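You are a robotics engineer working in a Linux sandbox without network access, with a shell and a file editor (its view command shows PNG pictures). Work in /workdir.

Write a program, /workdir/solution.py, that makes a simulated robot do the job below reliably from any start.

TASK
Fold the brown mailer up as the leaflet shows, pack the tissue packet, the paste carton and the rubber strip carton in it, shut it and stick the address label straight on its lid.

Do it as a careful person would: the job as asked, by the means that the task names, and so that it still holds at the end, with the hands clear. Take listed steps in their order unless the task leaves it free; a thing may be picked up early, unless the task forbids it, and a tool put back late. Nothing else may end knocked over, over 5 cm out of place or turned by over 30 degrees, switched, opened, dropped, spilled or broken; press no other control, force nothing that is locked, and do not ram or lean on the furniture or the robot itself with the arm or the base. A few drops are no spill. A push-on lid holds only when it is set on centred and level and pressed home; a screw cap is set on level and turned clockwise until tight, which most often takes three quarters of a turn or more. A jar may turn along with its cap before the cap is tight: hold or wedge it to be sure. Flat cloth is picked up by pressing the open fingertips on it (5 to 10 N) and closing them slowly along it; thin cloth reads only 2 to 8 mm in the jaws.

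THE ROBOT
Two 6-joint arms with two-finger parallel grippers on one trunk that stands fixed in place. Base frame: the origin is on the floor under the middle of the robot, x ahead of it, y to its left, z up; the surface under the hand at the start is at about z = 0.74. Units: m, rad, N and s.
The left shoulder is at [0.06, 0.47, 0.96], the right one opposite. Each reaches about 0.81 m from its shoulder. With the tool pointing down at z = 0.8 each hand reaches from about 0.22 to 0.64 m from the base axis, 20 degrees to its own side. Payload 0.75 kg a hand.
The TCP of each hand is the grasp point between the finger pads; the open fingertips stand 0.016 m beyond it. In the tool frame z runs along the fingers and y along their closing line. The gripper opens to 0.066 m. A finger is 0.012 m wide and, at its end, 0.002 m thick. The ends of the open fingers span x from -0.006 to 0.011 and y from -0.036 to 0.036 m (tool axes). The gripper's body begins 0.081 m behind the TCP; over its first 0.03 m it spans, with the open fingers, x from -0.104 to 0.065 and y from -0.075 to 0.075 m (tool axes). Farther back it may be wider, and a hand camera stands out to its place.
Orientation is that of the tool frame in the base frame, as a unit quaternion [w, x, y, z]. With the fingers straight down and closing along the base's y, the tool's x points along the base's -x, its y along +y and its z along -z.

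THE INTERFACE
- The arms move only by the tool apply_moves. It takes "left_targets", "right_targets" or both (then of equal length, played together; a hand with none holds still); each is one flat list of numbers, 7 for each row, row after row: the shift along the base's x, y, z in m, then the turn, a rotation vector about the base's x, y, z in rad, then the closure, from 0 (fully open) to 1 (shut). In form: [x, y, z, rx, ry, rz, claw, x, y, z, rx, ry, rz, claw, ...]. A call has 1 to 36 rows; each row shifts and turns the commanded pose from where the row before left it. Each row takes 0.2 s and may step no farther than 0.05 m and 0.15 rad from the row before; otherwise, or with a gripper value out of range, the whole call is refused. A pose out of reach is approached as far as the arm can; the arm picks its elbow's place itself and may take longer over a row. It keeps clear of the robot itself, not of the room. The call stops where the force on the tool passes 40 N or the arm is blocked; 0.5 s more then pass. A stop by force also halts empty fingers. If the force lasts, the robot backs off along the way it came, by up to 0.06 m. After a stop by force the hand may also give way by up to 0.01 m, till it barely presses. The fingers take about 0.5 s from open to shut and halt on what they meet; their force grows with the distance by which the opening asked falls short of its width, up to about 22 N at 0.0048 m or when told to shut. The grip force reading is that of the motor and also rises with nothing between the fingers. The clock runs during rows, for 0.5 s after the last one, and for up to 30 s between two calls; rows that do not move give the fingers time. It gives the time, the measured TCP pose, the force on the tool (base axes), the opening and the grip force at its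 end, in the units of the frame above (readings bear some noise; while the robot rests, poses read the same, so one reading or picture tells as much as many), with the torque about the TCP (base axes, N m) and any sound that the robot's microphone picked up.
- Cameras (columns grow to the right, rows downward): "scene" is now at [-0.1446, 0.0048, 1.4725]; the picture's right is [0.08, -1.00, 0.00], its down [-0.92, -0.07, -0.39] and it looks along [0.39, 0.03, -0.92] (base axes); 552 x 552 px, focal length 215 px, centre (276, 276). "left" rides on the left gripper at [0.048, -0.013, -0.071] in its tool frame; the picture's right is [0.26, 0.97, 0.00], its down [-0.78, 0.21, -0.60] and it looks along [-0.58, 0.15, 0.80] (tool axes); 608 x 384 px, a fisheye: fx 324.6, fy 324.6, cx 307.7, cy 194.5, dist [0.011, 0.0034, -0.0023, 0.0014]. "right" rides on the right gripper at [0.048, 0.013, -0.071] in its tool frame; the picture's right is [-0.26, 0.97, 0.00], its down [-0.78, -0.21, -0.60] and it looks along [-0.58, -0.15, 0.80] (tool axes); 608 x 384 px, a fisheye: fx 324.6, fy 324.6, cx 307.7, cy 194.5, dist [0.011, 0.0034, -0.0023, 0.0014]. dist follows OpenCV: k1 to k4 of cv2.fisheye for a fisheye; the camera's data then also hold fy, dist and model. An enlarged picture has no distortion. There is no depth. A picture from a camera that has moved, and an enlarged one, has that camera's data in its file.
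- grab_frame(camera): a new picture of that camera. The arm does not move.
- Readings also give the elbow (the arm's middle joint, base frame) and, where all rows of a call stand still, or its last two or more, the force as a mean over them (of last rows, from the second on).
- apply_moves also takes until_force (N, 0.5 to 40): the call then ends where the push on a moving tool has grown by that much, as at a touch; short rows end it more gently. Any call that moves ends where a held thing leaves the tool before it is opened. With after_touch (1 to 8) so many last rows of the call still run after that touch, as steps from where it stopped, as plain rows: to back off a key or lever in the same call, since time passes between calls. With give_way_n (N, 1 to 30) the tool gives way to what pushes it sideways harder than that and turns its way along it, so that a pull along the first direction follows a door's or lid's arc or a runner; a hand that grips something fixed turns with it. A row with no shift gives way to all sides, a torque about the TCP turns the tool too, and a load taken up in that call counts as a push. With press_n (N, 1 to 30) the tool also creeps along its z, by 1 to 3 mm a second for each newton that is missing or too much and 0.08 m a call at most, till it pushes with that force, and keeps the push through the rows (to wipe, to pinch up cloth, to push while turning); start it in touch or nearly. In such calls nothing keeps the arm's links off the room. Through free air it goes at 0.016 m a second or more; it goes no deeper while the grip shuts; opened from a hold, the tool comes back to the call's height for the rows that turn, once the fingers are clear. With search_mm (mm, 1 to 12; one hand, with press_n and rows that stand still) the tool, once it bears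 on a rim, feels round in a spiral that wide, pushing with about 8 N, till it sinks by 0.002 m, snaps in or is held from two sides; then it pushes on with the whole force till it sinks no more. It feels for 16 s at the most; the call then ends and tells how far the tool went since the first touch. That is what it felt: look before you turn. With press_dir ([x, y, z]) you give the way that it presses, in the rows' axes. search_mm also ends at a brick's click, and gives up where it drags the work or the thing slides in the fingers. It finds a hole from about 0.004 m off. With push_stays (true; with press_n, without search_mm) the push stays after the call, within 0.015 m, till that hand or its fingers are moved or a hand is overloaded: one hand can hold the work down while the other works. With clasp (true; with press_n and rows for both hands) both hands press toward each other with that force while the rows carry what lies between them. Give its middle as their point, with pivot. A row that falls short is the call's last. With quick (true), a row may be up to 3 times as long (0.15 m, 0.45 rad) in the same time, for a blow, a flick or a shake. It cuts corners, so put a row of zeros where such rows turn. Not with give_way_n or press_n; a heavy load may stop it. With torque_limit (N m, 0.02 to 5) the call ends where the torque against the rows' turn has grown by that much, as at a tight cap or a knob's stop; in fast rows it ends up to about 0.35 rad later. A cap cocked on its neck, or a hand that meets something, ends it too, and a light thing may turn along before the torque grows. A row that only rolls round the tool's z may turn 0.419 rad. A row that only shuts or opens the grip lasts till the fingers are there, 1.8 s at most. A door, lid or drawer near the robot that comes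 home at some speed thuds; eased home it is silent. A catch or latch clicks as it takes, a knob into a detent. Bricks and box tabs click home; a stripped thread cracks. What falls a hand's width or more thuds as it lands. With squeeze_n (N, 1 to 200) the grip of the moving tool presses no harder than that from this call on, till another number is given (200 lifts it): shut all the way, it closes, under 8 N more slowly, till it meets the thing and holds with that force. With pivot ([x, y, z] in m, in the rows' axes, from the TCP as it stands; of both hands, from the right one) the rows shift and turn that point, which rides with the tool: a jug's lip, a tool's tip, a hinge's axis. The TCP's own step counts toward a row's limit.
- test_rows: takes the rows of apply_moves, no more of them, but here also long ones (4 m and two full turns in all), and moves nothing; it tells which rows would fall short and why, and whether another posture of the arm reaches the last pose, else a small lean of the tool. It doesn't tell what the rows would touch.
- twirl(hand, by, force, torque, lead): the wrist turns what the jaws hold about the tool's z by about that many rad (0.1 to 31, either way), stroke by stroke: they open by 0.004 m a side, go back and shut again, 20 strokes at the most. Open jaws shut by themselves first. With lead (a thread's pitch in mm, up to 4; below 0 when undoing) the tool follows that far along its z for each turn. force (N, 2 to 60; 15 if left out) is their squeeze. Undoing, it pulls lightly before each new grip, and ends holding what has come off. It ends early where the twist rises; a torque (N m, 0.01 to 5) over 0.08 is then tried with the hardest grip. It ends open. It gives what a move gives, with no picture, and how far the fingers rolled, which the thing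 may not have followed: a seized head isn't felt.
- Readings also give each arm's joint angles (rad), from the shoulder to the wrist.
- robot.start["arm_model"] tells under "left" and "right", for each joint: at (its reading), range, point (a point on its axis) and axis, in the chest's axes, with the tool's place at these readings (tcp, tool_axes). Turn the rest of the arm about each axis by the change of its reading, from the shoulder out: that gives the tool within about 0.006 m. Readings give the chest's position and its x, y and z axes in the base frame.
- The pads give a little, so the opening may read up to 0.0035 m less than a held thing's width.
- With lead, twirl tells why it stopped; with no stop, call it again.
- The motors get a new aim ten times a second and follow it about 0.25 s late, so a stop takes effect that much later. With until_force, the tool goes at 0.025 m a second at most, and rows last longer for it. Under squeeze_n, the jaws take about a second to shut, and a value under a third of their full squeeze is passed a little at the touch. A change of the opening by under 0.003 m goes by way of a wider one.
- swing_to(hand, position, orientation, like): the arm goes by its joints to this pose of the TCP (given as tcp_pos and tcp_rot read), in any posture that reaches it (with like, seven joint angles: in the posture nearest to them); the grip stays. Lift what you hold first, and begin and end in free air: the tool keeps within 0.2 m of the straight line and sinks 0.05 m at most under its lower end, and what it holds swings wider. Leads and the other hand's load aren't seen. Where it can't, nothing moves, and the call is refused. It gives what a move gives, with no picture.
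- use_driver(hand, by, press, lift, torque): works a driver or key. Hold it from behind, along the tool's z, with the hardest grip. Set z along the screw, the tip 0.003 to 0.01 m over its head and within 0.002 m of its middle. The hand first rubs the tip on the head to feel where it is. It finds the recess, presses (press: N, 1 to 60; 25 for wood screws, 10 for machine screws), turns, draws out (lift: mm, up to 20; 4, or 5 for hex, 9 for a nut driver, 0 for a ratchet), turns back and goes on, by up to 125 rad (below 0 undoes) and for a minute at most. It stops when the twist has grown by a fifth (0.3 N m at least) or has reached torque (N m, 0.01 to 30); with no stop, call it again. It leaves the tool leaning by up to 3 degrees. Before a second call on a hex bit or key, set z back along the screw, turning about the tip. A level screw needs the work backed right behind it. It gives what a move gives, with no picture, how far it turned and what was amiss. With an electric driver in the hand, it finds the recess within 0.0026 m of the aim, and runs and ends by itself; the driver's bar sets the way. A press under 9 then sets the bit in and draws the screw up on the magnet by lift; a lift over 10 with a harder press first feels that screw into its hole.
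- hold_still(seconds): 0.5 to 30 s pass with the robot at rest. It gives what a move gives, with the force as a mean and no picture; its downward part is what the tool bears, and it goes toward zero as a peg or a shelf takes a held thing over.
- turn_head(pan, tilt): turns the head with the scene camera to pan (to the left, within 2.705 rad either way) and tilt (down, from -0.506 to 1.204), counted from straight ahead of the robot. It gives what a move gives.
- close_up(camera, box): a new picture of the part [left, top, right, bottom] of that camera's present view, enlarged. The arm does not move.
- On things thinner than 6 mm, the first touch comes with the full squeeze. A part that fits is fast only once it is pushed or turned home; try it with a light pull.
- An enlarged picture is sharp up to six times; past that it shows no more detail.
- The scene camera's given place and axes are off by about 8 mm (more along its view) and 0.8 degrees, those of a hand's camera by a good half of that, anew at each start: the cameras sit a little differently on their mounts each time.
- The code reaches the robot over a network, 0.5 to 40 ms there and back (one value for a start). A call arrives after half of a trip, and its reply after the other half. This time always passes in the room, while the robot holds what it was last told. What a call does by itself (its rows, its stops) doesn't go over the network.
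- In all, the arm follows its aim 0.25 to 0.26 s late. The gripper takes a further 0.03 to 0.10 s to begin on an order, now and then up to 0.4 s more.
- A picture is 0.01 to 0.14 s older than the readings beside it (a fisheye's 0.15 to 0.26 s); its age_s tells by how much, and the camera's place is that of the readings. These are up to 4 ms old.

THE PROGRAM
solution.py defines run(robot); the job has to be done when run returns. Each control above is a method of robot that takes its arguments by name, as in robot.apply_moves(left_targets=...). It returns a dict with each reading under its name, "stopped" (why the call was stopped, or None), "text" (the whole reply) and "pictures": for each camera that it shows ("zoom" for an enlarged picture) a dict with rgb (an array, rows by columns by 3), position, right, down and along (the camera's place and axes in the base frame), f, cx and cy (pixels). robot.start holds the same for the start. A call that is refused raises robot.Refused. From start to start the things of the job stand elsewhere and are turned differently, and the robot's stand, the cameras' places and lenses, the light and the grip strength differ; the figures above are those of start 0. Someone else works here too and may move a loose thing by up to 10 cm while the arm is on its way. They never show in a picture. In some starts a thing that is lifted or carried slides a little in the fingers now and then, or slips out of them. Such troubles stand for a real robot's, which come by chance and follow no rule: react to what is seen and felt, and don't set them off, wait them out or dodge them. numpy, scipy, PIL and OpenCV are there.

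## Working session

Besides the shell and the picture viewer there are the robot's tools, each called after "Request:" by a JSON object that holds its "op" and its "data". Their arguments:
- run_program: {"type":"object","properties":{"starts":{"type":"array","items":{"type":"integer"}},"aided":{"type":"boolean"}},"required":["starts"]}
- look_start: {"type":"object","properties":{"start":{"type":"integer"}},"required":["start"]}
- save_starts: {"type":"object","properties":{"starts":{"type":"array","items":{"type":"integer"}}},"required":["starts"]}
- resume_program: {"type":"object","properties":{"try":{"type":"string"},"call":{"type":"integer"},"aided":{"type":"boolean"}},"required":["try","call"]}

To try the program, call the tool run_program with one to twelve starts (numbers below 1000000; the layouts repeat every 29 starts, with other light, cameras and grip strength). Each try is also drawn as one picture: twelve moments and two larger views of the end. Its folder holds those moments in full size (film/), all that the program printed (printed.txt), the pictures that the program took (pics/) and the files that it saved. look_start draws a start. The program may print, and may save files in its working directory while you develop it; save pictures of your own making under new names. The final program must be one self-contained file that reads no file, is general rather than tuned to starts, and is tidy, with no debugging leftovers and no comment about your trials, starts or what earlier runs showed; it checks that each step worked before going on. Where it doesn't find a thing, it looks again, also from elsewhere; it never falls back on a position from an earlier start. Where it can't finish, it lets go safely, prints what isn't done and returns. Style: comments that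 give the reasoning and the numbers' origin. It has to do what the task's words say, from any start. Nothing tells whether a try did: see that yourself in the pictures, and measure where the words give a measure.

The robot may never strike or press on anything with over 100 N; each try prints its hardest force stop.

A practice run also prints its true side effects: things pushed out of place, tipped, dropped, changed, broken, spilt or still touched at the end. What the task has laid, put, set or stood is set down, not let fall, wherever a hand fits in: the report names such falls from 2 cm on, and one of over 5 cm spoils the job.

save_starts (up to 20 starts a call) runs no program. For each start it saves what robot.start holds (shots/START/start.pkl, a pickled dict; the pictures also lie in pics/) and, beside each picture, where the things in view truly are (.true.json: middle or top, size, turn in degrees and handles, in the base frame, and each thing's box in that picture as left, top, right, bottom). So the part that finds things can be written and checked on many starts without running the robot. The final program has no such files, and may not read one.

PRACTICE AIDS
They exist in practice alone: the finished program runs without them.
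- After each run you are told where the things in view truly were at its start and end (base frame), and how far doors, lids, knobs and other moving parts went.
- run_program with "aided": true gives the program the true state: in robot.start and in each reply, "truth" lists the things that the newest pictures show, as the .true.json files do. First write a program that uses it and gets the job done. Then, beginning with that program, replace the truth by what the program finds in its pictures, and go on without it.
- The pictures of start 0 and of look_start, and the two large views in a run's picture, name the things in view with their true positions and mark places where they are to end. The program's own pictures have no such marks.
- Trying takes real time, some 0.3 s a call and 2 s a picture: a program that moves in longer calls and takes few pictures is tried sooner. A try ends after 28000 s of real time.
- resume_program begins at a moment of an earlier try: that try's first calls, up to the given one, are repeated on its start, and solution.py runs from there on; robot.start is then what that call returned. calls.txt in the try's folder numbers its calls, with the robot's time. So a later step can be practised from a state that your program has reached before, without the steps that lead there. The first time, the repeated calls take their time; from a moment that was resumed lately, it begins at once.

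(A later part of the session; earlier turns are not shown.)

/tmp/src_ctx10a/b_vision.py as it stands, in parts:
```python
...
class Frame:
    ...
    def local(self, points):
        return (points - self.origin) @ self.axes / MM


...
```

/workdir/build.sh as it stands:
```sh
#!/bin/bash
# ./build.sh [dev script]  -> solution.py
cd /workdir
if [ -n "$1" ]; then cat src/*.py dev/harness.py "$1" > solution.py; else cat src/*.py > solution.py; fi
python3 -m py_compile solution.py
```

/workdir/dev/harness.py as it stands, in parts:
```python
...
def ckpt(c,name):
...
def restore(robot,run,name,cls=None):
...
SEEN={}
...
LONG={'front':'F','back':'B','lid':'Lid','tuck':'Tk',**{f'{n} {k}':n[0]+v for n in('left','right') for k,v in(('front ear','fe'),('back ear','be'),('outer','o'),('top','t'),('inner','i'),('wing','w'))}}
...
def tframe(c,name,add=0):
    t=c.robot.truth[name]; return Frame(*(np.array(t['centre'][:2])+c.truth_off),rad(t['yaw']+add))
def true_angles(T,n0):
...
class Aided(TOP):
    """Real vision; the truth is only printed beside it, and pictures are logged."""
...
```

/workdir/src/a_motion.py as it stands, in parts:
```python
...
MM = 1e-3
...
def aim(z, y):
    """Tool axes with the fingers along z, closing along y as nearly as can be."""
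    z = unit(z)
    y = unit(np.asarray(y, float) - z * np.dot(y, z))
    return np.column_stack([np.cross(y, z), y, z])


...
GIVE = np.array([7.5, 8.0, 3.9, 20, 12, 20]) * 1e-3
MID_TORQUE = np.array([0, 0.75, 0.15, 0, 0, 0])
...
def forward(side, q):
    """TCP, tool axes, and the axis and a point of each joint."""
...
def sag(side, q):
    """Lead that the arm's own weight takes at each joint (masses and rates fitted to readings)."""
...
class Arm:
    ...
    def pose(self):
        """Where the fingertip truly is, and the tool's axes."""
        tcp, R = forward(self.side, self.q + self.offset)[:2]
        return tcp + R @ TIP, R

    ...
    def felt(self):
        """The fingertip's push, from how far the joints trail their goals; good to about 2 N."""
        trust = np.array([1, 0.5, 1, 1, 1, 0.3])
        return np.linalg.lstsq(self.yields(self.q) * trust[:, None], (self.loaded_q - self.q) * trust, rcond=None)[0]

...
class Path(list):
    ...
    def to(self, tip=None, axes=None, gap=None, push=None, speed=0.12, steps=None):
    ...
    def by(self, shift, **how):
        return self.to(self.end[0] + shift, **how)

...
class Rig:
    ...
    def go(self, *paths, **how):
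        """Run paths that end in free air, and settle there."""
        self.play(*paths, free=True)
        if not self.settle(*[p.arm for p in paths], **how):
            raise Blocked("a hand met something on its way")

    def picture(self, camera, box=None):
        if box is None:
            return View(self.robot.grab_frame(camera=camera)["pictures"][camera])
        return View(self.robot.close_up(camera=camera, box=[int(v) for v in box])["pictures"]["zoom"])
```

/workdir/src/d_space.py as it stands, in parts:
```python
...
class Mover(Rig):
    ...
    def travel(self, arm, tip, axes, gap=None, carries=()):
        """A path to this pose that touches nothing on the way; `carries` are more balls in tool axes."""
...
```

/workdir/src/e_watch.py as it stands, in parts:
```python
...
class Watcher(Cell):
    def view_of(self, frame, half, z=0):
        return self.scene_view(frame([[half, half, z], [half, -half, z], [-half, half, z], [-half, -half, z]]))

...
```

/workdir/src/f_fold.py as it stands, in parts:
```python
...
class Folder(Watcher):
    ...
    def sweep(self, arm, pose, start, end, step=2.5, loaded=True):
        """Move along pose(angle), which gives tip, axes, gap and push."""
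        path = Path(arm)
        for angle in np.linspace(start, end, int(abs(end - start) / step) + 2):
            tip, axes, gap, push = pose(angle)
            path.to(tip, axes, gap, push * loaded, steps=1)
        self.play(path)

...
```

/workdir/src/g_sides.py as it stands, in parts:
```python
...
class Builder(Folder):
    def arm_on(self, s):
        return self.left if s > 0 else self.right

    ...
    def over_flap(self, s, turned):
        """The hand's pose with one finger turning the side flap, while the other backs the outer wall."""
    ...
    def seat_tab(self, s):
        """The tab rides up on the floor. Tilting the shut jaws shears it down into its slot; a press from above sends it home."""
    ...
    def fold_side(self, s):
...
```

Request:
{"op": "run_program", "data": {"starts": [23,10,7,14,0,27], "aided": true}}

```text
start 23: the program ran to its end; ended at 816 s after 300 calls; force stops 1, the hardest at 40 N; side effects: none; picture: runs/082_start23/film.png
truly, at the start (base frame, m): brown mailer middle [0.395, 0.035, 0.75], turned -90.0 degrees; tissue packet middle [0.52, 0.418, 0.757], turned -74.0 degrees; brown mailer inside top [0.399, 0.035, 0.752], turned -90.0 degrees; paste carton middle [0.621, 0.195, 0.758], turned -72.0 degrees; rubber strip carton middle [0.31, 0.295, 0.757], turned -99.0 degrees; address label middle [0.466, -0.285, 0.824], turned -90.0 degrees; brown mailer right front ear middle [0.32, -0.075, 0.75], turned to -0.0 degrees (shut 90.0, open 0.0); brown mailer right outer wall middle [0.394, -0.087, 0.75], turned to 0.0 degrees (shut 90.0, open 0.0); brown mailer right wall top middle [0.394, -0.12, 0.75], turned to -0.0 degrees (shut 90.0, open 0.0); brown mailer right inner wall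 middle [0.394, -0.151, 0.75], turned to -0.0 degrees (shut 90.0, open 0.0); brown mailer front wall middle [0.319, 0.036, 0.75], turned to 0.0 degrees (shut 90.0, open 0.0); brown mailer right back ear middle [0.47, -0.076, 0.75], turned to 0.0 degrees (shut 90.0, open 0.0); brown mailer left inner wall middle [0.396, 0.221, 0.75], turned to -0.0 degrees (shut 90.0, open 0.0); brown mailer left wall top middle [0.396, 0.19, 0.75], turned to -0.0 degrees (shut 90.0, open 0.0); brown mailer back wall middle [0.472, 0.035, 0.75], turned to -0.0 degrees (shut 90.0, open 0.0); packing board middle [0.467, 0.035, 0.744], turned -90.0 degrees
truly, at the end (base frame, m): brown mailer middle [0.397, 0.045, 0.75], turned -91.0 degrees; tissue packet middle [0.52, 0.419, 0.757], turned -74.0 degrees; brown mailer inside top [0.401, 0.045, 0.752], turned -91.0 degrees; paste carton middle [0.585, 0.314, 0.758], turned -1.0 degrees; rubber strip carton middle [0.332, 0.33, 0.757], turned 180.0 degrees; address label middle [0.466, -0.285, 0.824], turned -90.0 degrees; brown mailer left wall top middle [0.399, 0.179, 0.796], turned to 42.3 degrees (shut 90.0, open 0.0); bare wing panel middle [0.44, -0.595, 0.753], turned 90.0 degrees; brown mailer left inner wall middle [0.398, 0.153, 0.811], turned to 67.7 degrees (shut 90.0, open 0.0); brown mailer left lid wing middle [0.46, 0.147, 0.853], turned to 10.0 degrees (shut 90.0, open 0.0); label feeder middle [0.527, -0.285, 0.786], turned -90.0 degrees; brown mailer left outer wall middle [0.398, 0.159, 0.772], turned to 46.2 degrees (shut 90.0, open 0.0); brown mailer left front ear middle [0.37, 0.135, 0.779], turned to 90.5 degrees (shut 90.0, open 0.0); bare tail panel middle [0.44, -0.67, 0.753], turned -90.0 degrees; brown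 mailer left back ear middle [0.431, 0.138, 0.781], turned to 81.7 degrees (shut 90.0, open 0.0); brown mailer right inner wall middle [0.395, -0.141, 0.751], turned to 0.1 degrees (shut 90.0, open 0.0)
truly, parts that move: brown mailer right front ear turns from 90 (shut) to 0 (open) degrees: -0 at the start, -33.3 to 157.3 on the way, 92.3 at the end; brown mailer right outer wall turns from 90 (shut) to 0 (open) degrees: 0 at the start, 0 to 0.9 on the way, 0.2 at the end; brown mailer right wall top turns from 90 (shut) to 0 (open) degrees: -0 at the start, -0 to 0.3 on the way, 0.2 at the end; brown mailer right inner wall turns from 90 (shut) to 0 (open) degrees: -0 at the start, -0 to 0.2 on the way, 0.1 at the end; brown mailer front wall turns from 90 (shut) to 0 (open) degrees: 0 at the start, 0 to 148.1 on the way, 88.4 at the end; brown mailer right back ear turns from 90 (shut) to 0 (open) degrees: 0 at the start, -1.1 to 146.9 on the way, 85.5 at the end; brown mailer left inner wall turns from 90 (shut) to 0 (open) degrees: -0 at the start, -0 to 114.6 on the way, 67.7 at the end; brown mailer left wall top turns from 90 (shut) to 0 (open) degrees: -0 at the start, -0 to 75.1 on the way, 42.3 at the end
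blank [397.8  36.4] misfit 3.7 [8, 8] [80, 80]
 L56  (398 36 0)  
 L79 lfe=4 (398 36 0)  
<aside 85>   UNSETTLED 94 l at[158.  120.   11.8] e0[2.6 0.4 6.7] e[ 1.4 -0.6  5. ]
folding the back wall up: a hand met something on its way
 L99  (397 36 0)  
 L122 lw=17 (398 36 -0)  
 L145 B=80 (388 31 3)  
<back 147> L169 F=89 B=70 Tk=5 lfe=-17 rfe=-17 (392 31 3)  
<walls 171> L177 F=95 rw=-4 (391 35 1)  
 L187 lfe=92 (393 38 2)  
 L199 F=89 B=75 lbe=82 (395 38 1)  
 L204  (396 38 1)  q0.72
 L215 rfe=96 (396 39 1)  q0.74
 L228 B=68 rbe=86 (396 39 1)  
<ears 230> L243 lo=45 (394 34 0)  q0.70
   STOP 250 row 32 (left hand): the held thing left the tool; the comma
 L271 F=73 B=77 lbe=91/82 lt=72/39 li=32/68 (401 47 -0)  
   UNSETTLED 276 r at[-54.2 -48.   44. ] e0[-17.    4.1 -27.7] e[-3.2 -2.9 -8.5]
folding the left side wall: a hand met something on its way
 L279 lfe=96 lbe=91/82 lt=68/39 li=37/68 (401 47 -0)  
 L286 F=58/92 lo=49 lt=63 li=42 rbe=94/86 rw=-8 (398 46 -1)  q0.61
   STOP 294 row 9 (left hand): the force on the tool passed its limit a
folding the left side wall: stopped in row 9 (left hand): the force on the tool passed its limit at 40 N
 L299 F=88 lbe=92/82 lw=12 lo=43 lt=62/42 li=48/68 rbe=85 (400 47 -0)  
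NOT DONE folding the left side wall

start 10: the program ran to its end; ended at 766 s after 269 calls; force stops 2, the hardest at 44 N; side effects: none; picture: runs/082_start10/film.png
truly, at the start (base frame, m): brown mailer middle [0.34, 0.085, 0.75], turned -90.0 degrees; tissue packet middle [0.499, 0.337, 0.757], turned 123.0 degrees; brown mailer inside top [0.344, 0.085, 0.752], turned -90.0 degrees; paste carton middle [0.306, 0.474, 0.758], turned 6.0 degrees; rubber strip carton middle [0.41, 0.38, 0.757], turned 12.0 degrees; address label middle [0.41, -0.235, 0.824], turned -90.0 degrees; brown mailer left inner wall middle [0.341, 0.272, 0.75], turned to -0.0 degrees (shut 90.0, open 0.0); brown mailer left wall top middle [0.341, 0.24, 0.75], turned to -0.0 degrees (shut 90.0, open 0.0); brown mailer right front ear middle [0.264, -0.024, 0.75], turned to -0.0 degrees (shut 90.0, open 0.0); brown mailer left outer wall middle [0.341, 0.208, 0.75], turned to 0.0 degrees (shut 90.0, open 0.0); brown mailer right outer wall middle [0.339, -0.037, 0.75], turned to 0.0 degrees (shut 90.0, open 0.0); brown mailer right wall top middle [0.339, -0.069, 0.75], turned to -0.0 degrees (shut 90.0, open 0.0); brown mailer left back ear middle [0.416, 0.195, 0.75], turned to 0.0 degrees (shut 90.0, open 0.0); brown mailer right inner wall middle [0.338, -0.101, 0.75], turned to -0.0 degrees (shut 90.0, open 0.0); brown mailer front wall middle [0.264, 0.086, 0.75], turned to 0.0 degrees (shut 90.0, open 0.0); brown mailer right back ear middle [0.414, -0.026, 0.75], turned to 0.0 degrees (shut 90.0, open 0.0)
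truly, at the end (base frame, m): brown mailer middle [0.398, 0.085, 0.75], turned -91.0 degrees; tissue packet middle [0.502, 0.411, 0.757], turned -90.0 degrees; brown mailer inside top [0.402, 0.085, 0.752], turned -91.0 degrees; paste carton middle [0.306, 0.474, 0.758], turned 6.0 degrees; rubber strip carton middle [0.411, 0.38, 0.757], turned 12.0 degrees; address label middle [0.41, -0.235, 0.824], turned -90.0 degrees; bare wing panel middle [0.389, -0.545, 0.753], turned 90.0 degrees; bare tail panel middle [0.39, -0.62, 0.753], turned -90.0 degrees; brown mailer left wall top middle [0.399, 0.22, 0.794], turned to 50.4 degrees (shut 90.0, open 0.0); brown mailer left inner wall middle [0.399, 0.193, 0.807], turned to 66.1 degrees (shut 90.0, open 0.0); label feeder middle [0.471, -0.236, 0.786], turned -90.0 degrees; brown mailer left lid wing middle [0.454, 0.187, 0.854], turned to 13.2 degrees (shut 90.0, open 0.0); brown mailer left outer wall middle [0.399, 0.2, 0.771], turned to 43.9 degrees (shut 90.0, open 0.0); brown mailer left front ear middle [0.37, 0.175, 0.779], turned to 91.8 degrees (shut 90.0, open 0.0); ring weight middle [0.52, -0.56, 0.75], turned -90.0 degrees; bare wing panel middle [0.389, -0.7, 0.753], turned -90.0 degrees
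truly, parts that move: brown mailer left inner wall turns from 90 (shut) to 0 (open) degrees: -0 at the start, -0 to 116.7 on the way, 66.1 at the end; brown mailer left wall top turns from 90 (shut) to 0 (open) degrees: -0 at the start, -0 to 72.4 on the way, 50.4 at the end; brown mailer right front ear turns from 90 (shut) to 0 (open) degrees: -0 at the start, -22 to 155.2 on the way, 91 at the end; brown mailer left outer wall turns from 90 (shut) to 0 (open) degrees: 0 at the start, -0.3 to 90.1 on the way, 43.9 at the end; brown mailer right outer wall turns from 90 (shut) to 0 (open) degrees: 0 at the start, 0 to 2.5 on the way, 0.4 at the end; brown mailer right wall top turns from 90 (shut) to 0 (open) degrees: -0 at the start, -0 to 0.2 on the way, 0.1 at the end; brown mailer left back ear turns from 90 (shut) to 0 (open) degrees: 0 at the start, -14.8 to 141.2 on the way, 79.4 at the end; brown mailer right inner wall turns from 90 (shut) to 0 (open) degrees: -0 at the start, -0 to -0 on the way, -0 at the end
blank [343.3  81.6] misfit 5.4 [8, 8] [80, 80]
 L54 lfe=8/-0 (343 81 -1)  
<aside 60> L83 Tk=-4 lfe=9/-0 lw=14 (343 80 -1)  
 L102 B=46 lbe=8/0 lw=11/19 rfe=6 (390 82 2)  
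 L118 B=84 Tk=4 lfe=8/0 lbe=-0 (388 82 2)  
<back 120> L142 F=87 B=71 lfe=-8 rfe=-10 rw=5 (392 83 1)  
<walls 144> L148  (387 83 1)  q0.63
 L158 lfe=93 (387 83 1)  q0.64
 L170 B=79 lfe=97 lbe=83 lw=18 (388 82 0)  
 L175 F=92 rw=-1 ro=4 (386 83 -0)  q0.68
 L185 rfe=92 (387 81 0)  q0.68
 L198 F=87 lw=14 rbe=79 (389 83 1)  
<ears 200> L213 F=92 lo=48 rw=-7/1 (397 81 0)  q0.57
 L236 F=86 B=83 lfe=99/89 lbe=88 lt=75/44 li=36/68 rw=-1 (400 83 -1) d[-0.3 -1.3]-1.6 q0.71
 L243 F=91 lt=71 (401 83 -1)  q0.51
   STOP 248 row 8 (left hand): the force on the tool passed its limit a
folding the left side wall: stopped in row 8 (left hand): the force on the tool passed its limit at 40 N
 L253 lfe=100/89 lbe=80 lo=43 lt=72/50 li=45/68 (401 82 -1)  q0.74
 L258 lt=67 li=51 (400 82 -2) d[-0.4 -0.2]-1.4 q0.54
   STOP 263 row 8 (left hand): the force on the tool passed its limit a
folding the left side wall: stopped in row 8 (left hand): the force on the tool passed its limit at 44 N
 L268 F=86 lfe=99/92 lt=62/50 li=54/66 (401 81 -2)  q0.72
NOT DONE folding the left side wall

start 7: the program ran to its end; ended at 1007 s after 360 calls; force stops 3, the hardest at 40 N; side effects: none; picture: runs/082_start7/film.png
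truly, at the start (base frame, m): brown mailer middle [0.282, -0.014, 0.75], turned -90.0 degrees; tissue packet middle [0.442, 0.23, 0.757], turned -15.0 degrees; brown mailer inside top [0.286, -0.014, 0.752], turned -90.0 degrees; paste carton middle [0.376, 0.364, 0.758], turned 138.0 degrees; rubber strip carton middle [0.34, 0.25, 0.757], turned 94.0 degrees; address label middle [0.353, -0.334, 0.824], turned -90.0 degrees; brown mailer right back ear middle [0.357, -0.125, 0.75], turned to 0.0 degrees (shut 90.0, open 0.0); brown mailer back wall middle [0.359, -0.014, 0.75], turned to -0.0 degrees (shut 90.0, open 0.0); brown mailer right outer wall middle [0.282, -0.136, 0.75], turned to 0.0 degrees (shut 90.0, open 0.0); packing board middle [0.354, -0.014, 0.744], turned -90.0 degrees; brown mailer right lid wing middle [0.433, -0.118, 0.75], turned to 0.0 degrees (shut 90.0, open 0.0); brown mailer lid middle [0.434, -0.015, 0.75], turned to -0.0 degrees (shut 90.0, open 0.0); brown mailer right wall top middle [0.281, -0.169, 0.75], turned to -0.0 degrees (shut 90.0, open 0.0); brown mailer right inner wall middle [0.281, -0.2, 0.75], turned to -0.0 degrees (shut 90.0, open 0.0); brown mailer right front ear middle [0.207, -0.124, 0.75], turned to -0.0 degrees (shut 90.0, open 0.0); brown mailer front wall middle [0.206, -0.014, 0.75], turned to 0.0 degrees (shut 90.0, open 0.0)
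truly, at the end (base frame, m): brown mailer middle [0.399, -0.006, 0.75], turned -89.0 degrees; tissue packet middle [0.46, 0.266, 0.757], turned 0.0 degrees; brown mailer inside top [0.403, -0.006, 0.752], turned -89.0 degrees; paste carton middle [0.376, 0.364, 0.758], turned 138.0 degrees; rubber strip carton middle [0.34, 0.28, 0.757], turned 180.0 degrees; address label middle [0.353, -0.335, 0.824], turned -90.0 degrees; label feeder middle [0.413, -0.335, 0.786], turned -90.0 degrees; bare wing panel middle [0.339, -0.645, 0.753], turned 90.0 degrees; brown mailer right inner wall middle [0.404, -0.192, 0.751], turned to -0.0 degrees (shut 90.0, open 0.0); brown mailer right wall top middle [0.403, -0.161, 0.751], turned to -0.0 degrees (shut 90.0, open 0.0); brown mailer left wall top middle [0.396, 0.125, 0.798], turned to 52.7 degrees (shut 90.0, open 0.0); brown mailer right lid wing middle [0.459, -0.107, 0.854], turned to -2.5 degrees (shut 90.0, open 0.0); bare tail panel middle [0.34, -0.72, 0.753], turned -90.0 degrees; brown mailer right front ear middle [0.373, -0.102, 0.779], turned to 74.6 degrees (shut 90.0, open 0.0); brown mailer left inner wall middle [0.397, 0.097, 0.807], turned to 65.2 degrees (shut 90.0, open 0.0); brown mailer left lid wing middle [0.454, 0.098, 0.854], turned to -0.8 degrees (shut 90.0, open 0.0)
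truly, parts that move: brown mailer right back ear turns from 90 (shut) to 0 (open) degrees: 0 at the start, -16.8 to 141.9 on the way, 82.9 at the end; brown mailer back wall turns from 90 (shut) to 0 (open) degrees: -0 at the start, -0 to 143.8 on the way, 84.6 at the end; brown mailer right outer wall turns from 90 (shut) to 0 (open) degrees: 0 at the start, -0.1 to 1 on the way, 0.3 at the end; brown mailer right lid wing turns from 90 (shut) to 0 (open) degrees: 0 at the start, -2.6 to 40.6 on the way, -2.5 at the end; brown mailer lid turns from 90 (shut) to 0 (open) degrees: -0 at the start, -2.6 to 9.7 on the way, 1 at the end; brown mailer right wall top turns from 90 (shut) to 0 (open) degrees: -0 at the start, -0 to -0 on the way, -0 at the end; brown mailer right inner wall turns from 90 (shut) to 0 (open) degrees: -0 at the start, -0 to -0 on the way, -0 at the end; brown mailer right front ear turns from 90 (shut) to 0 (open) degrees: -0 at the start, -13.4 to 157.5 on the way, 74.6 at the end
blank [284.8 -14.1] misfit 5.3 [7, 8] [80, 80]
 L52 F=51/-1 (284 -14 -0)  
 L73 F=51/-1 (284 -14 -0)  
<aside 79> L99 F=50/1 rfe=-4 rw=16 (285 -14 -0)  
   STOP 107 row 10 (right hand): the force on the tool passed its limit
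folding the back wall up: stopped in row 10 (right hand): the force on the tool passed its limit at 40 N
 L112 F=50/1 (285 -14 -0)  
 L135 F=57 B=46 lbe=4 (386 -10 -5)  q0.61
 L152 B=84 lbe=-3 rfe=0 rbe=-5 (388 -9 -7)  q0.73
<back 154> L176 F=88 B=74 lfe=-14 rfe=-15 (391 -9 -6)  
<walls 178>   UNSETTLED 182 r at[-48. -48.  44.] e0[  1.9 -15.4   3.5] e[-2.3 -4.1 -4.3]
folding the left ears in: a hand met something on its way
 L185  (391 -9 -6)  
 L195 F=92 (396 -18 -4)  q0.69
 L205 lfe=92 (398 -21 -6)  q0.69
 L217 B=69 lbe=86 (401 -21 -6)  
 L225  (390 -17 -5)  q0.68
   UNSETTLED 230 r at[ -71.9 -109.4   23.2] e0[-3.8 -9.2  2.6] e[-8.7 -6.1 -8.6]
folding the right ears in: a hand met something on its way
 L235 rfe=-10 (397 -14 -2)  
 L240  (396 -14 -2)  q0.69
   UNSETTLED 245 r at[ -70.9 -111.    22.8] e0[ -2.6 -10.5   3.1] e[-4.6 -3.9 -4.6]
folding the right ears in: a hand met something on its way
 L250 lw=4 (400 -12 -0)  
 L254  (401 -12 -0)  q0.68
 L267 Tk=5 rfe=93 (401 -12 -0)  q0.67
 L280 F=88 B=78 rbe=83 rw=21 (402 -11 1)  
<ears 282> L300 lo=48 rfe=94/85 (396 -13 -1)  q0.61
   STOP 308 row 31 (left hand): the held thing left the tool; the comma
 L323 F=76 lbe=81 lt=77/49 li=33/68 rfe=93/74 rw=-3 (403 -2 0)  
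 L330 F=91 lfe=105 rfe=93/75 (400 -4 0)  q0.59
   STOP 338 row 10 (left hand): the force on the tool passed its limit 
folding the left side wall: stopped in row 10 (left hand): the force on the tool passed its limit at 40 N
 L343 B=83 lw=-0 lt=79/52 li=33/67 rfe=75 (403 -4 1)  
 L349 li=38 rbe=88 (402 -5 1)  q0.60
   STOP 354 row 12 (left hand): the force on the tool passed its limit 
folding the left side wall: stopped in row 12 (left hand): the force on the tool passed its limit at 40 N
 L359 lt=70/53 li=43/65 rbe=83 (401 -6 1)  
NOT DONE folding the left side wall

start 14: the program ran to its end; ended at 79 s after 51 calls; force stops 0; side effects: none; picture: runs/082_start14/film.png
truly, at the start (base frame, m): brown mailer middle [0.391, -0.117, 0.75], turned -90.0 degrees; tissue packet middle [0.559, 0.278, 0.757], turned 71.0 degrees; brown mailer inside top [0.395, -0.117, 0.752], turned -90.0 degrees; paste carton middle [0.428, 0.303, 0.758], turned -174.0 degrees; rubber strip carton middle [0.442, 0.24, 0.757], turned 36.0 degrees; address label middle [0.461, -0.437, 0.824], turned -90.0 degrees; brown mailer front wall middle [0.314, -0.116, 0.75], turned to 0.0 degrees (shut 90.0, open 0.0); brown mailer right front ear middle [0.315, -0.227, 0.75], turned to -0.0 degrees (shut 90.0, open 0.0); brown mailer right outer wall middle [0.39, -0.239, 0.75], turned to 0.0 degrees (shut 90.0, open 0.0); brown mailer left front ear middle [0.316, -0.006, 0.75], turned to -0.0 degrees (shut 90.0, open 0.0); brown mailer left inner wall middle [0.392, 0.069, 0.75], turned to -0.0 degrees (shut 90.0, open 0.0); brown mailer back wall middle [0.467, -0.117, 0.75], turned to -0.0 degrees (shut 90.0, open 0.0); packing board middle [0.463, -0.117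, 0.744], turned -90.0 degrees; brown mailer right wall top middle [0.39, -0.272, 0.75], turned to -0.0 degrees (shut 90.0, open 0.0); brown mailer left wall top middle [0.392, 0.038, 0.75], turned to -0.0 degrees (shut 90.0, open 0.0); brown mailer left outer wall middle [0.391, 0.006, 0.75], turned to 0.0 degrees (shut 90.0, open 0.0)
truly, at the end (base frame, m): brown mailer middle [0.391, -0.117, 0.75], turned -90.0 degrees; tissue packet middle [0.559, 0.278, 0.757], turned 71.0 degrees; brown mailer inside top [0.395, -0.117, 0.752], turned -90.0 degrees; paste carton middle [0.428, 0.303, 0.758], turned -174.0 degrees; rubber strip carton middle [0.442, 0.24, 0.757], turned 36.0 degrees; address label middle [0.461, -0.437, 0.824], turned -90.0 degrees; brown mailer right inner wall middle [0.389, -0.303, 0.75], turned to -0.0 degrees (shut 90.0, open 0.0); brown mailer right wall top middle [0.39, -0.272, 0.75], turned to -0.0 degrees (shut 90.0, open 0.0); brown mailer right front ear middle [0.315, -0.227, 0.75], turned to -0.0 degrees (shut 90.0, open 0.0); label feeder middle [0.521, -0.438, 0.786], turned -90.0 degrees; brown mailer right outer wall middle [0.39, -0.239, 0.75], turned to 0.0 degrees (shut 90.0, open 0.0); brown mailer right back ear middle [0.465, -0.228, 0.75], turned to 0.0 degrees (shut 90.0, open 0.0); brown mailer front wall middle [0.314, -0.116, 0.75], turned to 0.0 degrees (shut 90.0, open 0.0); brown mailer right lid wing middle [0.541, -0.221, 0.75], turned to 0.0 degrees (shut 90.0, open 0.0); bare wing panel middle [0.439, -0.745, 0.753], turned 90.0 degrees; brown mailer back wall middle [0.467, -0.117, 0.75], turned to -0.0 degrees (shut 90.0, open 0.0)
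truly, parts that move: brown mailer front wall turns from 90 (shut) to 0 (open) degrees: 0 at the start, 0 to 0 on the way, 0 at the end; brown mailer right front ear turns from 90 (shut) to 0 (open) degrees: -0 at the start, -0 to -0 on the way, -0 at the end; brown mailer right outer wall turns from 90 (shut) to 0 (open) degrees: 0 at the start, 0 to 0 on the way, 0 at the end; brown mailer left front ear turns from 90 (shut) to 0 (open) degrees: -0 at the start, -0 to -0 on the way, -0 at the end; brown mailer left inner wall turns from 90 (shut) to 0 (open) degrees: -0 at the start, -0 to -0 on the way, -0 at the end; brown mailer back wall turns from 90 (shut) to 0 (open) degrees: -0 at the start, -0 to -0 on the way, -0 at the end; brown mailer right wall top turns from 90 (shut) to 0 (open) degrees: -0 at the start, -0 to -0 on the way, -0 at the end; brown mailer left wall top turns from 90 (shut) to 0 (open) degrees: -0 at the start, -0 to -0 on the way, -0 at the end
blank [ 393.1 -121.1] misfit 8.8 [6, 8] [79, 80]
<aside 39>folding the back wall up: the left hand can't reach [ 0.5 -0.1  0.8]
 L40 rfe=6/-0 (393 -121 -1)  
folding the back wall up: the left hand can't reach [ 0.5 -0.1  0.8]
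 L42 rfe=7/-0 (393 -121 -1)  
folding the back wall up: the left hand can't reach [ 0.5 -0.1  0.8]
 L44 rfe=7/-0 (392 -121 -1)  
folding the back wall up: the left hand can't reach [ 0.5 -0.1  0.8]
 L46 rfe=7/-0 (392 -121 -1)  
folding the back wall up: the left hand can't reach [ 0.5 -0.1  0.8]
 L48 rfe=7/-0 (392 -121 -1)  
folding the back wall up: the left hand can't reach [ 0.5 -0.1  0.8]
 L50 rfe=7/-0 (392 -121 -1)  
NOT DONE folding the back wall up

start 0: the program ran to its end; ended at 750 s after 270 calls; force stops 1, the hardest at 40 N; side effects: none; picture: runs/082_start0/film.png
truly, at the start (base frame, m): brown mailer middle [0.244, 0.014, 0.75], turned -90.0 degrees; tissue packet middle [0.465, 0.354, 0.757], turned -59.0 degrees; brown mailer inside top [0.248, 0.014, 0.752], turned -90.0 degrees; paste carton middle [0.433, 0.242, 0.758], turned 9.0 degrees; rubber strip carton middle [0.368, 0.419, 0.757], turned 106.0 degrees; address label middle [0.314, -0.306, 0.824], turned -90.0 degrees; brown mailer back wall middle [0.32, 0.014, 0.75], turned to -0.0 degrees (shut 90.0, open 0.0); brown mailer right back ear middle [0.318, -0.097, 0.75], turned to 0.0 degrees (shut 90.0, open 0.0); brown mailer right lid wing middle [0.394, -0.09, 0.75], turned to 0.0 degrees (shut 90.0, open 0.0); brown mailer lid middle [0.395, 0.013, 0.75], turned to -0.0 degrees (shut 90.0, open 0.0); packing board middle [0.316, 0.014, 0.744], turned -90.0 degrees; brown mailer right outer wall middle [0.243, -0.108, 0.75], turned to 0.0 degrees (shut 90.0, open 0.0); brown mailer tuck flap middle [0.466, 0.013, 0.75], turned to -0.0 degrees (shut 90.0, open 0.0); brown mailer right wall top middle [0.243, -0.141, 0.75], turned to -0.0 degrees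 (shut 90.0, open 0.0); brown mailer left lid wing middle [0.396, 0.116, 0.75], turned to 0.0 degrees (shut 90.0, open 0.0); brown mailer left back ear middle [0.319, 0.124, 0.75], turned to 0.0 degrees (shut 90.0, open 0.0)
truly, at the end (base frame, m): brown mailer middle [0.391, 0.008, 0.75], turned -91.0 degrees; tissue packet middle [0.465, 0.354, 0.757], turned -59.0 degrees; brown mailer inside top [0.395, 0.008, 0.752], turned -91.0 degrees; paste carton middle [0.392, 0.293, 0.758], turned 0.0 degrees; rubber strip carton middle [0.369, 0.419, 0.757], turned 106.0 degrees; address label middle [0.314, -0.306, 0.824], turned -90.0 degrees; label feeder middle [0.375, -0.307, 0.786], turned -90.0 degrees; bare wing panel middle [0.289, -0.595, 0.753], turned 90.0 degrees; bare tail panel middle [0.29, -0.67, 0.753], turned -90.0 degrees; ring weight middle [0.42, -0.61, 0.75], turned -90.0 degrees; brown mailer left inner wall middle [0.394, 0.165, 0.818], turned to 1.3 degrees (shut 90.0, open 0.0); ring weight middle [0.485, -0.61, 0.75], turned -90.0 degrees; brown mailer left wall top middle [0.394, 0.144, 0.795], turned to 1.3 degrees (shut 90.0, open 0.0); ring weight middle [0.42, -0.675, 0.75], turned -90.0 degrees; brown mailer right inner wall middle [0.387, -0.179, 0.751], turned to -0.0 degrees (shut 90.0, open 0.0); bare wing panel middle [0.289, -0.75, 0.753], turned -90.0 degrees
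truly, parts that move: brown mailer back wall turns from 90 (shut) to 0 (open) degrees: -0 at the start, -0 to 141.5 on the way, 71 at the end; brown mailer right back ear turns from 90 (shut) to 0 (open) degrees: 0 at the start, -1.3 to 150.1 on the way, 87.7 at the end; brown mailer right lid wing turns from 90 (shut) to 0 (open) degrees: 0 at the start, -29.3 to 1.5 on the way, -2.4 at the end; brown mailer lid turns from 90 (shut) to 0 (open) degrees: -0 at the start, -1.4 to 9.7 on the way, 0.1 at the end; brown mailer right outer wall turns from 90 (shut) to 0 (open) degrees: 0 at the start, 0 to 1.6 on the way, 0.4 at the end; brown mailer tuck flap turns from 90 (shut) to 0 (open) degrees: -0 at the start, -0 to 0.1 on the way, 0.1 at the end; brown mailer right wall top turns from 90 (shut) to 0 (open) degrees: -0 at the start, -0 to 0.2 on the way, 0.1 at the end; brown mailer left lid wing turns from 90 (shut) to 0 (open) degrees: 0 at the start, 0 to 38.5 on the way, 14.9 at the end
blank [244.4  16.7] misfit 5.1 [8, 7] [80, 80]
 L53 F=83 Tk=-4 rfe=7 (243 16 0)  q0.60
<aside 59> L82 lfe=-4 lbe=6 lw=15 lo=5 (245 16 -1)  q0.59
 L104 F=58 B=44 lw=20 rfe=-1 rbe=4 rw=-5/2 (387 15 4)  q0.55
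 L119 B=81 Tk=3 lfe=-0 lbe=0 lw=16 (385 14 4)  q0.65
<back 121> L144 F=89 B=70 lfe=-13 lt=-4 rfe=-12 ro=4 (387 14 4) d[-2.6  2.3]0.8 q0.73
<walls 146> L153 F=100 (387 15 2)  q0.63
   STOP 159 row 3 (left hand): the force on the tool passed its limit a
folding the left ears in: stopped in row 3 (left hand): the force on the tool passed its limit at 40 N
 L164 F=89 Lid=5 lfe=-5/20 (405 11 0)  q0.73
 L170  (403 12 0) d[-2.4  2.2]0.4 q0.59
 L180 lfe=93 (403 12 0) d[-2.   2.3]0.4 q0.59
 L192 lbe=84 rbe=-2 (405 12 -0) d[-3.1  2.3]0.6 q0.72
 L200 lo=1 (394 16 -1)  q0.56
 L213 lbe=76/84 rfe=88 (394 18 -0)  q0.56
 L226 lbe=83 rfe=95 rbe=88 (394 16 -0)  q0.70
<ears 228> L244 lo=48 (395 16 0) d[-0.4  3.9]1.0 q0.49
folding the left side wall: the mailer can't be made out
 L248 rfe=87 rw=-1 (394 14 -0)  q0.62
 L254  (394 14 -0)  q0.48
folding the left side wall: the mailer can't be made out
 L258 rfe=82 (392 13 -0) d[-2.2  2.2]0.6 q0.62
 L265  (392 13 -0)  q0.49
folding the left side wall: the mailer can't be made out
 L269 rt=-4 (389 12 -0)  q0.61
NOT DONE folding the left side wall

start 27: the program ran to its end; ended at 810 s after 293 calls; force stops 0; side effects: none; picture: runs/082_start27/film.png
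truly, at the start (base frame, m): brown mailer middle [0.389, 0.076, 0.75], turned -90.0 degrees; tissue packet middle [0.604, 0.388, 0.757], turned 16.0 degrees; brown mailer inside top [0.393, 0.076, 0.752], turned -90.0 degrees; paste carton middle [0.347, 0.349, 0.758], turned 10.0 degrees; rubber strip carton middle [0.355, 0.432, 0.757], turned 22.0 degrees; address label middle [0.464, -0.243, 0.824], turned -90.0 degrees; brown mailer right front ear middle [0.315, -0.035, 0.75], turned to -0.0 degrees (shut 90.0, open 0.0); brown mailer right outer wall middle [0.39, -0.046, 0.75], turned to 0.0 degrees (shut 90.0, open 0.0); brown mailer right wall top middle [0.391, -0.079, 0.75], turned to -0.0 degrees (shut 90.0, open 0.0); brown mailer right inner wall middle [0.391, -0.11, 0.75], turned to -0.0 degrees (shut 90.0, open 0.0); brown mailer right back ear middle [0.465, -0.034, 0.75], turned to 0.0 degrees (shut 90.0, open 0.0); brown mailer front wall middle [0.313, 0.076, 0.75], turned to 0.0 degrees (shut 90.0, open 0.0); brown mailer left inner wall middle [0.388, 0.263, 0.75], turned to -0.0 degrees (shut 90.0, open 0.0); brown mailer back wall middle [0.466, 0.077, 0.75], turned to -0.0 degrees (shut 90.0, open 0.0); packing board middle [0.461, 0.077, 0.744], turned -90.0 degrees; brown mailer left wall top middle [0.388, 0.231, 0.75], turned to -0.0 degrees (shut 90.0, open 0.0)
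truly, at the end (base frame, m): brown mailer middle [0.388, 0.079, 0.75], turned -89.0 degrees; tissue packet middle [0.604, 0.388, 0.757], turned 16.0 degrees; brown mailer inside top [0.392, 0.079, 0.752], turned -89.0 degrees; paste carton middle [0.382, 0.358, 0.758], turned 1.0 degrees; rubber strip carton middle [0.355, 0.432, 0.757], turned 22.0 degrees; address label middle [0.464, -0.243, 0.824], turned -90.0 degrees; bare wing panel middle [0.439, -0.545, 0.753], turned 90.0 degrees; brown mailer left lid wing middle [0.437, 0.183, 0.854], turned to 13.3 degrees (shut 90.0, open 0.0); brown mailer left wall top middle [0.386, 0.169, 0.808], turned to 94.9 degrees (shut 90.0, open 0.0); bare tail panel middle [0.44, -0.62, 0.753], turned -90.0 degrees; brown mailer left front ear middle [0.359, 0.169, 0.778], turned to 89.4 degrees (shut 90.0, open 0.0); brown mailer left outer wall middle [0.386, 0.173, 0.78], turned to 89.5 degrees (shut 90.0, open 0.0); brown mailer left inner wall middle [0.386, 0.166, 0.78], turned to 84.8 degrees (shut 90.0, open 0.0); brown mailer left back ear middle [0.415, 0.17, 0.779], turned to 89.4 degrees (shut 90.0, open 0.0); label feeder middle [0.525, -0.243, 0.786], turned -90.0 degrees; bare wing panel middle [0.439, -0.7, 0.753], turned -90.0 degrees
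truly, parts that move: brown mailer right front ear turns from 90 (shut) to 0 (open) degrees: -0 at the start, -28.1 to 156.2 on the way, 88 at the end; brown mailer right outer wall turns from 90 (shut) to 0 (open) degrees: 0 at the start, -5.1 to 90.5 on the way, 40.3 at the end; brown mailer right wall top turns from 90 (shut) to 0 (open) degrees: -0 at the start, -0 to 97.2 on the way, 48.7 at the end; brown mailer right inner wall turns from 90 (shut) to 0 (open) degrees: -0 at the start, -0 to 39.5 on the way, 18 at the end; brown mailer right back ear turns from 90 (shut) to 0 (open) degrees: 0 at the start, -4.8 to 142.4 on the way, 83.1 at the end; brown mailer front wall turns from 90 (shut) to 0 (open) degrees: 0 at the start, 0 to 147 on the way, 89 at the end; brown mailer left inner wall turns from 90 (shut) to 0 (open) degrees: -0 at the start, -0 to 108.8 on the way, 84.8 at the end; brown mailer back wall turns from 90 (shut) to 0 (open) degrees: -0 at the start, -0 to 143.8 on the way, 85.7 at the end
blank [398.5  72.3] misfit 5.6 [8, 8] [80, 80]
 L52  (398 72 0)  
<aside 58> L81 lfe=6 lw=14 (398 71 0)  
 L101 B=84 lbe=-4 (398 72 0)  
<back 103> L125 F=89 B=73 lfe=-13 lt=-4 rfe=-15 rw=5 (402 71 0)  
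<walls 127> L131  (401 72 -0)  q0.73
 L142 lfe=92 (401 71 -0)  q0.73
 L155 B=77 lbe=84 lw=19 rbe=-5 (403 70 -1)  
 L160  (401 70 -1)  q0.73
 L170 rfe=90 (402 70 -1)  q0.74
 L184 Tk=4 lw=14 rbe=83 (404 72 0)  
<ears 186> L199 lo=47 rw=0 (396 70 -0)  q0.66
   STOP 206 row 32 (left hand): the held thing left the tool; the comma
   SOUND 209 heard: click
 L217 B=84 lfe=77/89 lbe=78/89 lo=89 lt=90 li=90 (408 85 0)  
<left 219>   UNSETTLED 228 r at[ -24.  -187.    25.1] e0[-11.8   4.6 -31. ] e[16.7  7.5 -2. ]
folding the right side wall: a hand met something on its way
 L233 lfe=77/89 lbe=79/89 (395 72 0)  
   UNSETTLED 244 r at[ -24.  -187.    25.1] e0[ -6.   14.8 -19.1] e[11.7  7.4  0.8]
folding the right side wall: a hand met something on its way
 L249 lfe=76/89 lbe=79/89 (395 72 -0)  
 L266 lfe=58/89 lbe=79/89 li=99/85 ro=50 (398 76 1)  q0.61
   UNSETTLED 287 r at[  0. -87.  70.] e0[  3.  -16.3  -3.7] e[ 3.6  1.5 15. ]
folding the right side wall: a hand met something on its way
 L292 lfe=78/89 lbe=79/89 lt=80/95 li=99/85 ri=58 (397 75 1)  
NOT DONE folding the right side wall
```

```bash
cd /workdir
sed -n 240,272p runs/082_start23/calls.txt | cut -c1-110; ls runs/082_start23/film | head -20
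```

```text
240 624.3 s apply_moves
241 626.0 s apply_moves
242 629.2 s apply_moves
243 629.2 s close_up
244 633.4 s grab_frame
245 638.4 s apply_moves
246 645.7 s apply_moves
247 652.0 s apply_moves
248 653.4 s apply_moves
249 661.6 s apply_moves
250 668.4 s apply_moves
251 670.2 s apply_moves
252 672.1 s apply_moves
253 675.7 s apply_moves
254 679.2 s apply_moves
255 682.7 s apply_moves
256 686.2 s apply_moves
257 689.7 s apply_moves
258 693.3 s apply_moves
259 696.8 s apply_moves
260 700.3 s apply_moves
261 703.0 s apply_moves
262 704.5 s apply_moves
263 705.9 s apply_moves
264 707.2 s apply_moves
265 708.5 s apply_moves
266 711.4 s apply_moves
267 713.7 s apply_moves
268 717.7 s apply_moves
269 720.8 s apply_moves
270 725.1 s apply_moves
271 725.2 s close_up
272 729.2 s grab_frame
00_0s.png
01_41s.png
02_81s.png
03_125s.png
04_178s.png
05_249s.png
06_395s.png
07_504s.png
08_624s.png
09_705s.png
10_766s.png
11_816s.png
```

```bash
cd /workdir && cat >> dev/harness.py <<'EOF'
class Trace(Aided):
    """Prints hands and truth after every call while c.talk is set."""
    talk=0; pics=()
    def play(c,*p,**k):
        try: return Aided.play(c,*p,**k)
        finally:
            if c.talk:
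                T=c.robot.truth; A=true_angles(T,c.robot.n); F=tframe(c,'brown mailer',90); o=''
                for n,v in A.items():
                    if abs(v-SEEN.get(n,0))>1.9: SEEN[n]=v; o+=' %s=%.0f'%(LONG[n],v)
                b=np.r_[c.box.local(F.origin)[:2],np.degrees(F.yaw-c.box.yaw)]
                if abs(b-SEEN.get('box',0)).max()>1: SEEN['box']=b; o+=' box%s'%b.round()
                if T['brown mailer']['tilt']>1: o+=' tilt%d'%T['brown mailer']['tilt']
                print(c.robot.n,*['%s%s w%.0f F%s'%(q.arm.name[0],c.box.local(q.arm.pose()[0]).round(),q.arm.width/MM,q.arm.felt().round()) for q in p],o)
                for a in c.pics: Image.fromarray((c.picture(a) if a!='scene' else c.view_of(c.box,130,40)).rgb).save(f"s_{len(glob.glob('s_*.png')):02d}_{c.robot.n}.png")
np.set_printoptions(formatter={'float_kind':lambda v:('%.1f'%v).replace('.0','') if abs(v)>=.05 else '0'})
EOF
cat > dev/e1.py <<'EOF'
class T(Trace):
    def roll_side(c,s):
        B,hand=c.box,c.arm_on(s); ckpt(c,'preroll'); c.talk=1
        roll, start = lambda turned: c.over_flap(s, turned), c.angles[hand.name + " outer"] - 20
        tip, axes = roll(start)[:2]
        c.go(c.travel(hand, tip + B.axes @ [0, 0.022 * s, 0.04], axes, 0).by(B.axes @ [0, -0.012 * s, -0.035]).to(tip), within=0.003)
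        for a,b in zip((start,100,160,200,225,240,250,260),(100,160,200,225,240,250,260,268)):
            if a>=225: c.pics=('scene',)
            c.sweep(hand, roll, a, b, 4)
        c.seat_tab(s)
def run(robot):
    c=restore(robot,'082_start10','ears',T); c.robot.strict=False
    c.fold_side(1)
EOF
./build.sh dev/e1.py
```

```text
(no output)
```

Request:
{"op": "resume_program", "data": {"try": "082_start10", "call": 200, "aided": true}}

```text
start 10: the program ran to its end; ended at 675 s after 61 calls; force stops 0; side effects: none; picture: runs/083_start10/film.png
truly, at the start (base frame, m): brown mailer middle [0.34, 0.085, 0.75], turned -90.0 degrees; tissue packet middle [0.499, 0.337, 0.757], turned 123.0 degrees; brown mailer inside top [0.344, 0.085, 0.752], turned -90.0 degrees; paste carton middle [0.306, 0.474, 0.758], turned 6.0 degrees; rubber strip carton middle [0.41, 0.38, 0.757], turned 12.0 degrees; address label middle [0.41, -0.235, 0.824], turned -90.0 degrees; brown mailer left inner wall middle [0.341, 0.272, 0.75], turned to -0.0 degrees (shut 90.0, open 0.0); brown mailer left wall top middle [0.341, 0.24, 0.75], turned to -0.0 degrees (shut 90.0, open 0.0); brown mailer right front ear middle [0.264, -0.024, 0.75], turned to -0.0 degrees (shut 90.0, open 0.0); brown mailer left outer wall middle [0.341, 0.208, 0.75], turned to 0.0 degrees (shut 90.0, open 0.0); brown mailer right outer wall middle [0.339, -0.037, 0.75], turned to 0.0 degrees (shut 90.0, open 0.0); brown mailer right wall top middle [0.339, -0.069, 0.75], turned to -0.0 degrees (shut 90.0, open 0.0); brown mailer left back ear middle [0.416, 0.195, 0.75], turned to 0.0 degrees (shut 90.0, open 0.0); brown mailer right inner wall middle [0.338, -0.101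, 0.75], turned to -0.0 degrees (shut 90.0, open 0.0); brown mailer front wall middle [0.264, 0.086, 0.75], turned to 0.0 degrees (shut 90.0, open 0.0); brown mailer right back ear middle [0.414, -0.026, 0.75], turned to 0.0 degrees (shut 90.0, open 0.0)
truly, at the end (base frame, m): brown mailer middle [0.405, 0.096, 0.75], turned -90.0 degrees; tissue packet middle [0.502, 0.411, 0.757], turned -90.0 degrees; brown mailer inside top [0.409, 0.096, 0.752], turned -90.0 degrees; paste carton middle [0.306, 0.474, 0.758], turned 6.0 degrees; rubber strip carton middle [0.41, 0.38, 0.757], turned 12.0 degrees; address label middle [0.41, -0.235, 0.824], turned -90.0 degrees; bare wing panel middle [0.389, -0.545, 0.753], turned 90.0 degrees; bare tail panel middle [0.39, -0.62, 0.753], turned -90.0 degrees; brown mailer left lid wing middle [0.457, 0.199, 0.854], turned to 13.2 degrees (shut 90.0, open 0.0); brown mailer left wall top middle [0.405, 0.187, 0.808], turned to 93.7 degrees (shut 90.0, open 0.0); brown mailer left front ear middle [0.377, 0.186, 0.778], turned to 89.4 degrees (shut 90.0, open 0.0); label feeder middle [0.47, -0.236, 0.786], turned -90.0 degrees; brown mailer left outer wall middle [0.405, 0.19, 0.78], turned to 89.5 degrees (shut 90.0, open 0.0); brown mailer left inner wall middle [0.405, 0.183, 0.78], turned to 85.5 degrees (shut 90.0, open 0.0); brown mailer left back ear middle [0.435, 0.187, 0.78], turned to 89.3 degrees (shut 90.0, open 0.0); ring weight middle [0.52, -0.56, 0.75], turned -90.0 degrees
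truly, parts that move: brown mailer left inner wall turns from 90 (shut) to 0 (open) degrees: -0 at the start, -0 to 108.6 on the way, 85.5 at the end; brown mailer left wall top turns from 90 (shut) to 0 (open) degrees: -0 at the start, -0 to 94.6 on the way, 93.7 at the end; brown mailer right front ear turns from 90 (shut) to 0 (open) degrees: -0 at the start, -22 to 155.2 on the way, 91 at the end; brown mailer left outer wall turns from 90 (shut) to 0 (open) degrees: 0 at the start, -0.8 to 90.4 on the way, 89.5 at the end; brown mailer right outer wall turns from 90 (shut) to 0 (open) degrees: 0 at the start, 0 to 2.5 on the way, 0.2 at the end; brown mailer right wall top turns from 90 (shut) to 0 (open) degrees: -0 at the start, -0 to 0.3 on the way, 0.3 at the end; brown mailer left back ear turns from 90 (shut) to 0 (open) degrees: 0 at the start, -14.8 to 141.2 on the way, 89.3 at the end; brown mailer right inner wall turns from 90 (shut) to 0 (open) degrees: -0 at the start, -0 to -0 on the way, -0 at the end
 L215 F=92 lo=49 (395 83 -0)  q0.59
<preroll 220>221 l[-27 180 45] w0 F[-2 4 6]  F=89 lfe=92 lbe=83 lo=46 rfe=91 rbe=79 B=86 box[1 3 1]
222 l[-24 182 51] w0 F[2 -2 -2] 
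223 l[-11 88 104] w0 F[1 -1 -4]  lbe=90 lo=90 lt=7 li=6 lw=13 B=84
224 l[-2 77 66] w50 F[1 1 -3]  lt=60 li=11
225 l[6 76 42] w45 F[1 -1 -3]  lt=93 li=20
226 l[8 79 28] w42 F[2 -2 -3]  li=43
227 l[9 80 22] w34 F[1 -1 0]  li=53
229 l[9 85 18] w30 F[-1 -2 1]  li=62
   STOP 231 row 6 (left hand): the held thing left the tool; the comman
232 l[9 86 18] w19 F[-2 -1 -2]  lfe=89 lt=84 li=83 box[1 1 1]
234 l[9 87 18] w14 F[3 -3 -3]  lt=74 li=99
236 l[9 87 18] w14 F[0 -1 -2] 
238 l[8 88 17] w10 F[-3 1 1]  F=91 lt=71 li=109 B=86 box[3 -1 1] tilt2
   SOUND 240 heard: click
240 l[9 89 15] w9 F[4 -3 -11]  F=89 lt=83 li=98 B=84
242 l[-14 84 67] w30 F[1 2 0]  box[2 0 2]
244 l[-1 89 66] w0 F[-4 1 4] 
246 l[1 86 74] w0 F[2 0 -2]  B=81
248 l[0 85 74] w0 F[3 -1 -3]  B=84
250 l[1 87 72] w0 F[0 0 -1]  B=86 box[3 -1 1]
252 l[1 88 62] w0 F[-1 0 -11]  lt=94 li=86 B=83
254 l[-9 90 78] w0 F[0 0 1] 
256 l[-134 344 220] w0 F[-2 6 13]  rw=-4
258 r[-34 -59 106] w30 F[0 4 -13]  box[13 9 0]
260 r[-119 -511 243] w30 F[32 13 -68]  B=85
```

```bash
cd /workdir && cat > dev/e1.py <<'EOF'
class T(Trace):
    def take(c,r):
        Trace.take(c,r)
        if c.talk:
            a=c.right; est=forward(a.side, a.q + sag(a.side, a.q) + a.lead[:, 0] - (a.torque - MID_TORQUE) * GIVE)
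            print('   ',c.robot.n,'R at',c.box.local(a.pose()[0]).round(),'aim-q',((a.aim[0]-forward(-1,a.q)[0])/MM).round(),'est-aim',((est[0]-a.aim[0])/MM).round(),'F',a.force.round(),'lead',(a.lead[:,0]*1e3).round())
            if r['stopped']: print(r['text'][:900])
    def roll_side(c,s):
        B,hand=c.box,c.arm_on(s)
        roll, start = lambda turned: c.over_flap(s, turned), c.angles[hand.name + " outer"] - 20
        tip, axes = roll(start)[:2]
        c.go(c.travel(hand, tip + B.axes @ [0, 0.022 * s, 0.04], axes, 0).by(B.axes @ [0, -0.012 * s, -0.035]).to(tip), within=0.003)
        c.talk=1
        c.sweep(hand, roll, start, 268, 4)
        c.seat_tab(s)
def run(robot):
    c=restore(robot,'082_start10','ears',T); c.robot.strict=False
    c.fold_side(1)
EOF
./build.sh dev/e1.py
```

```text
(no output)
```

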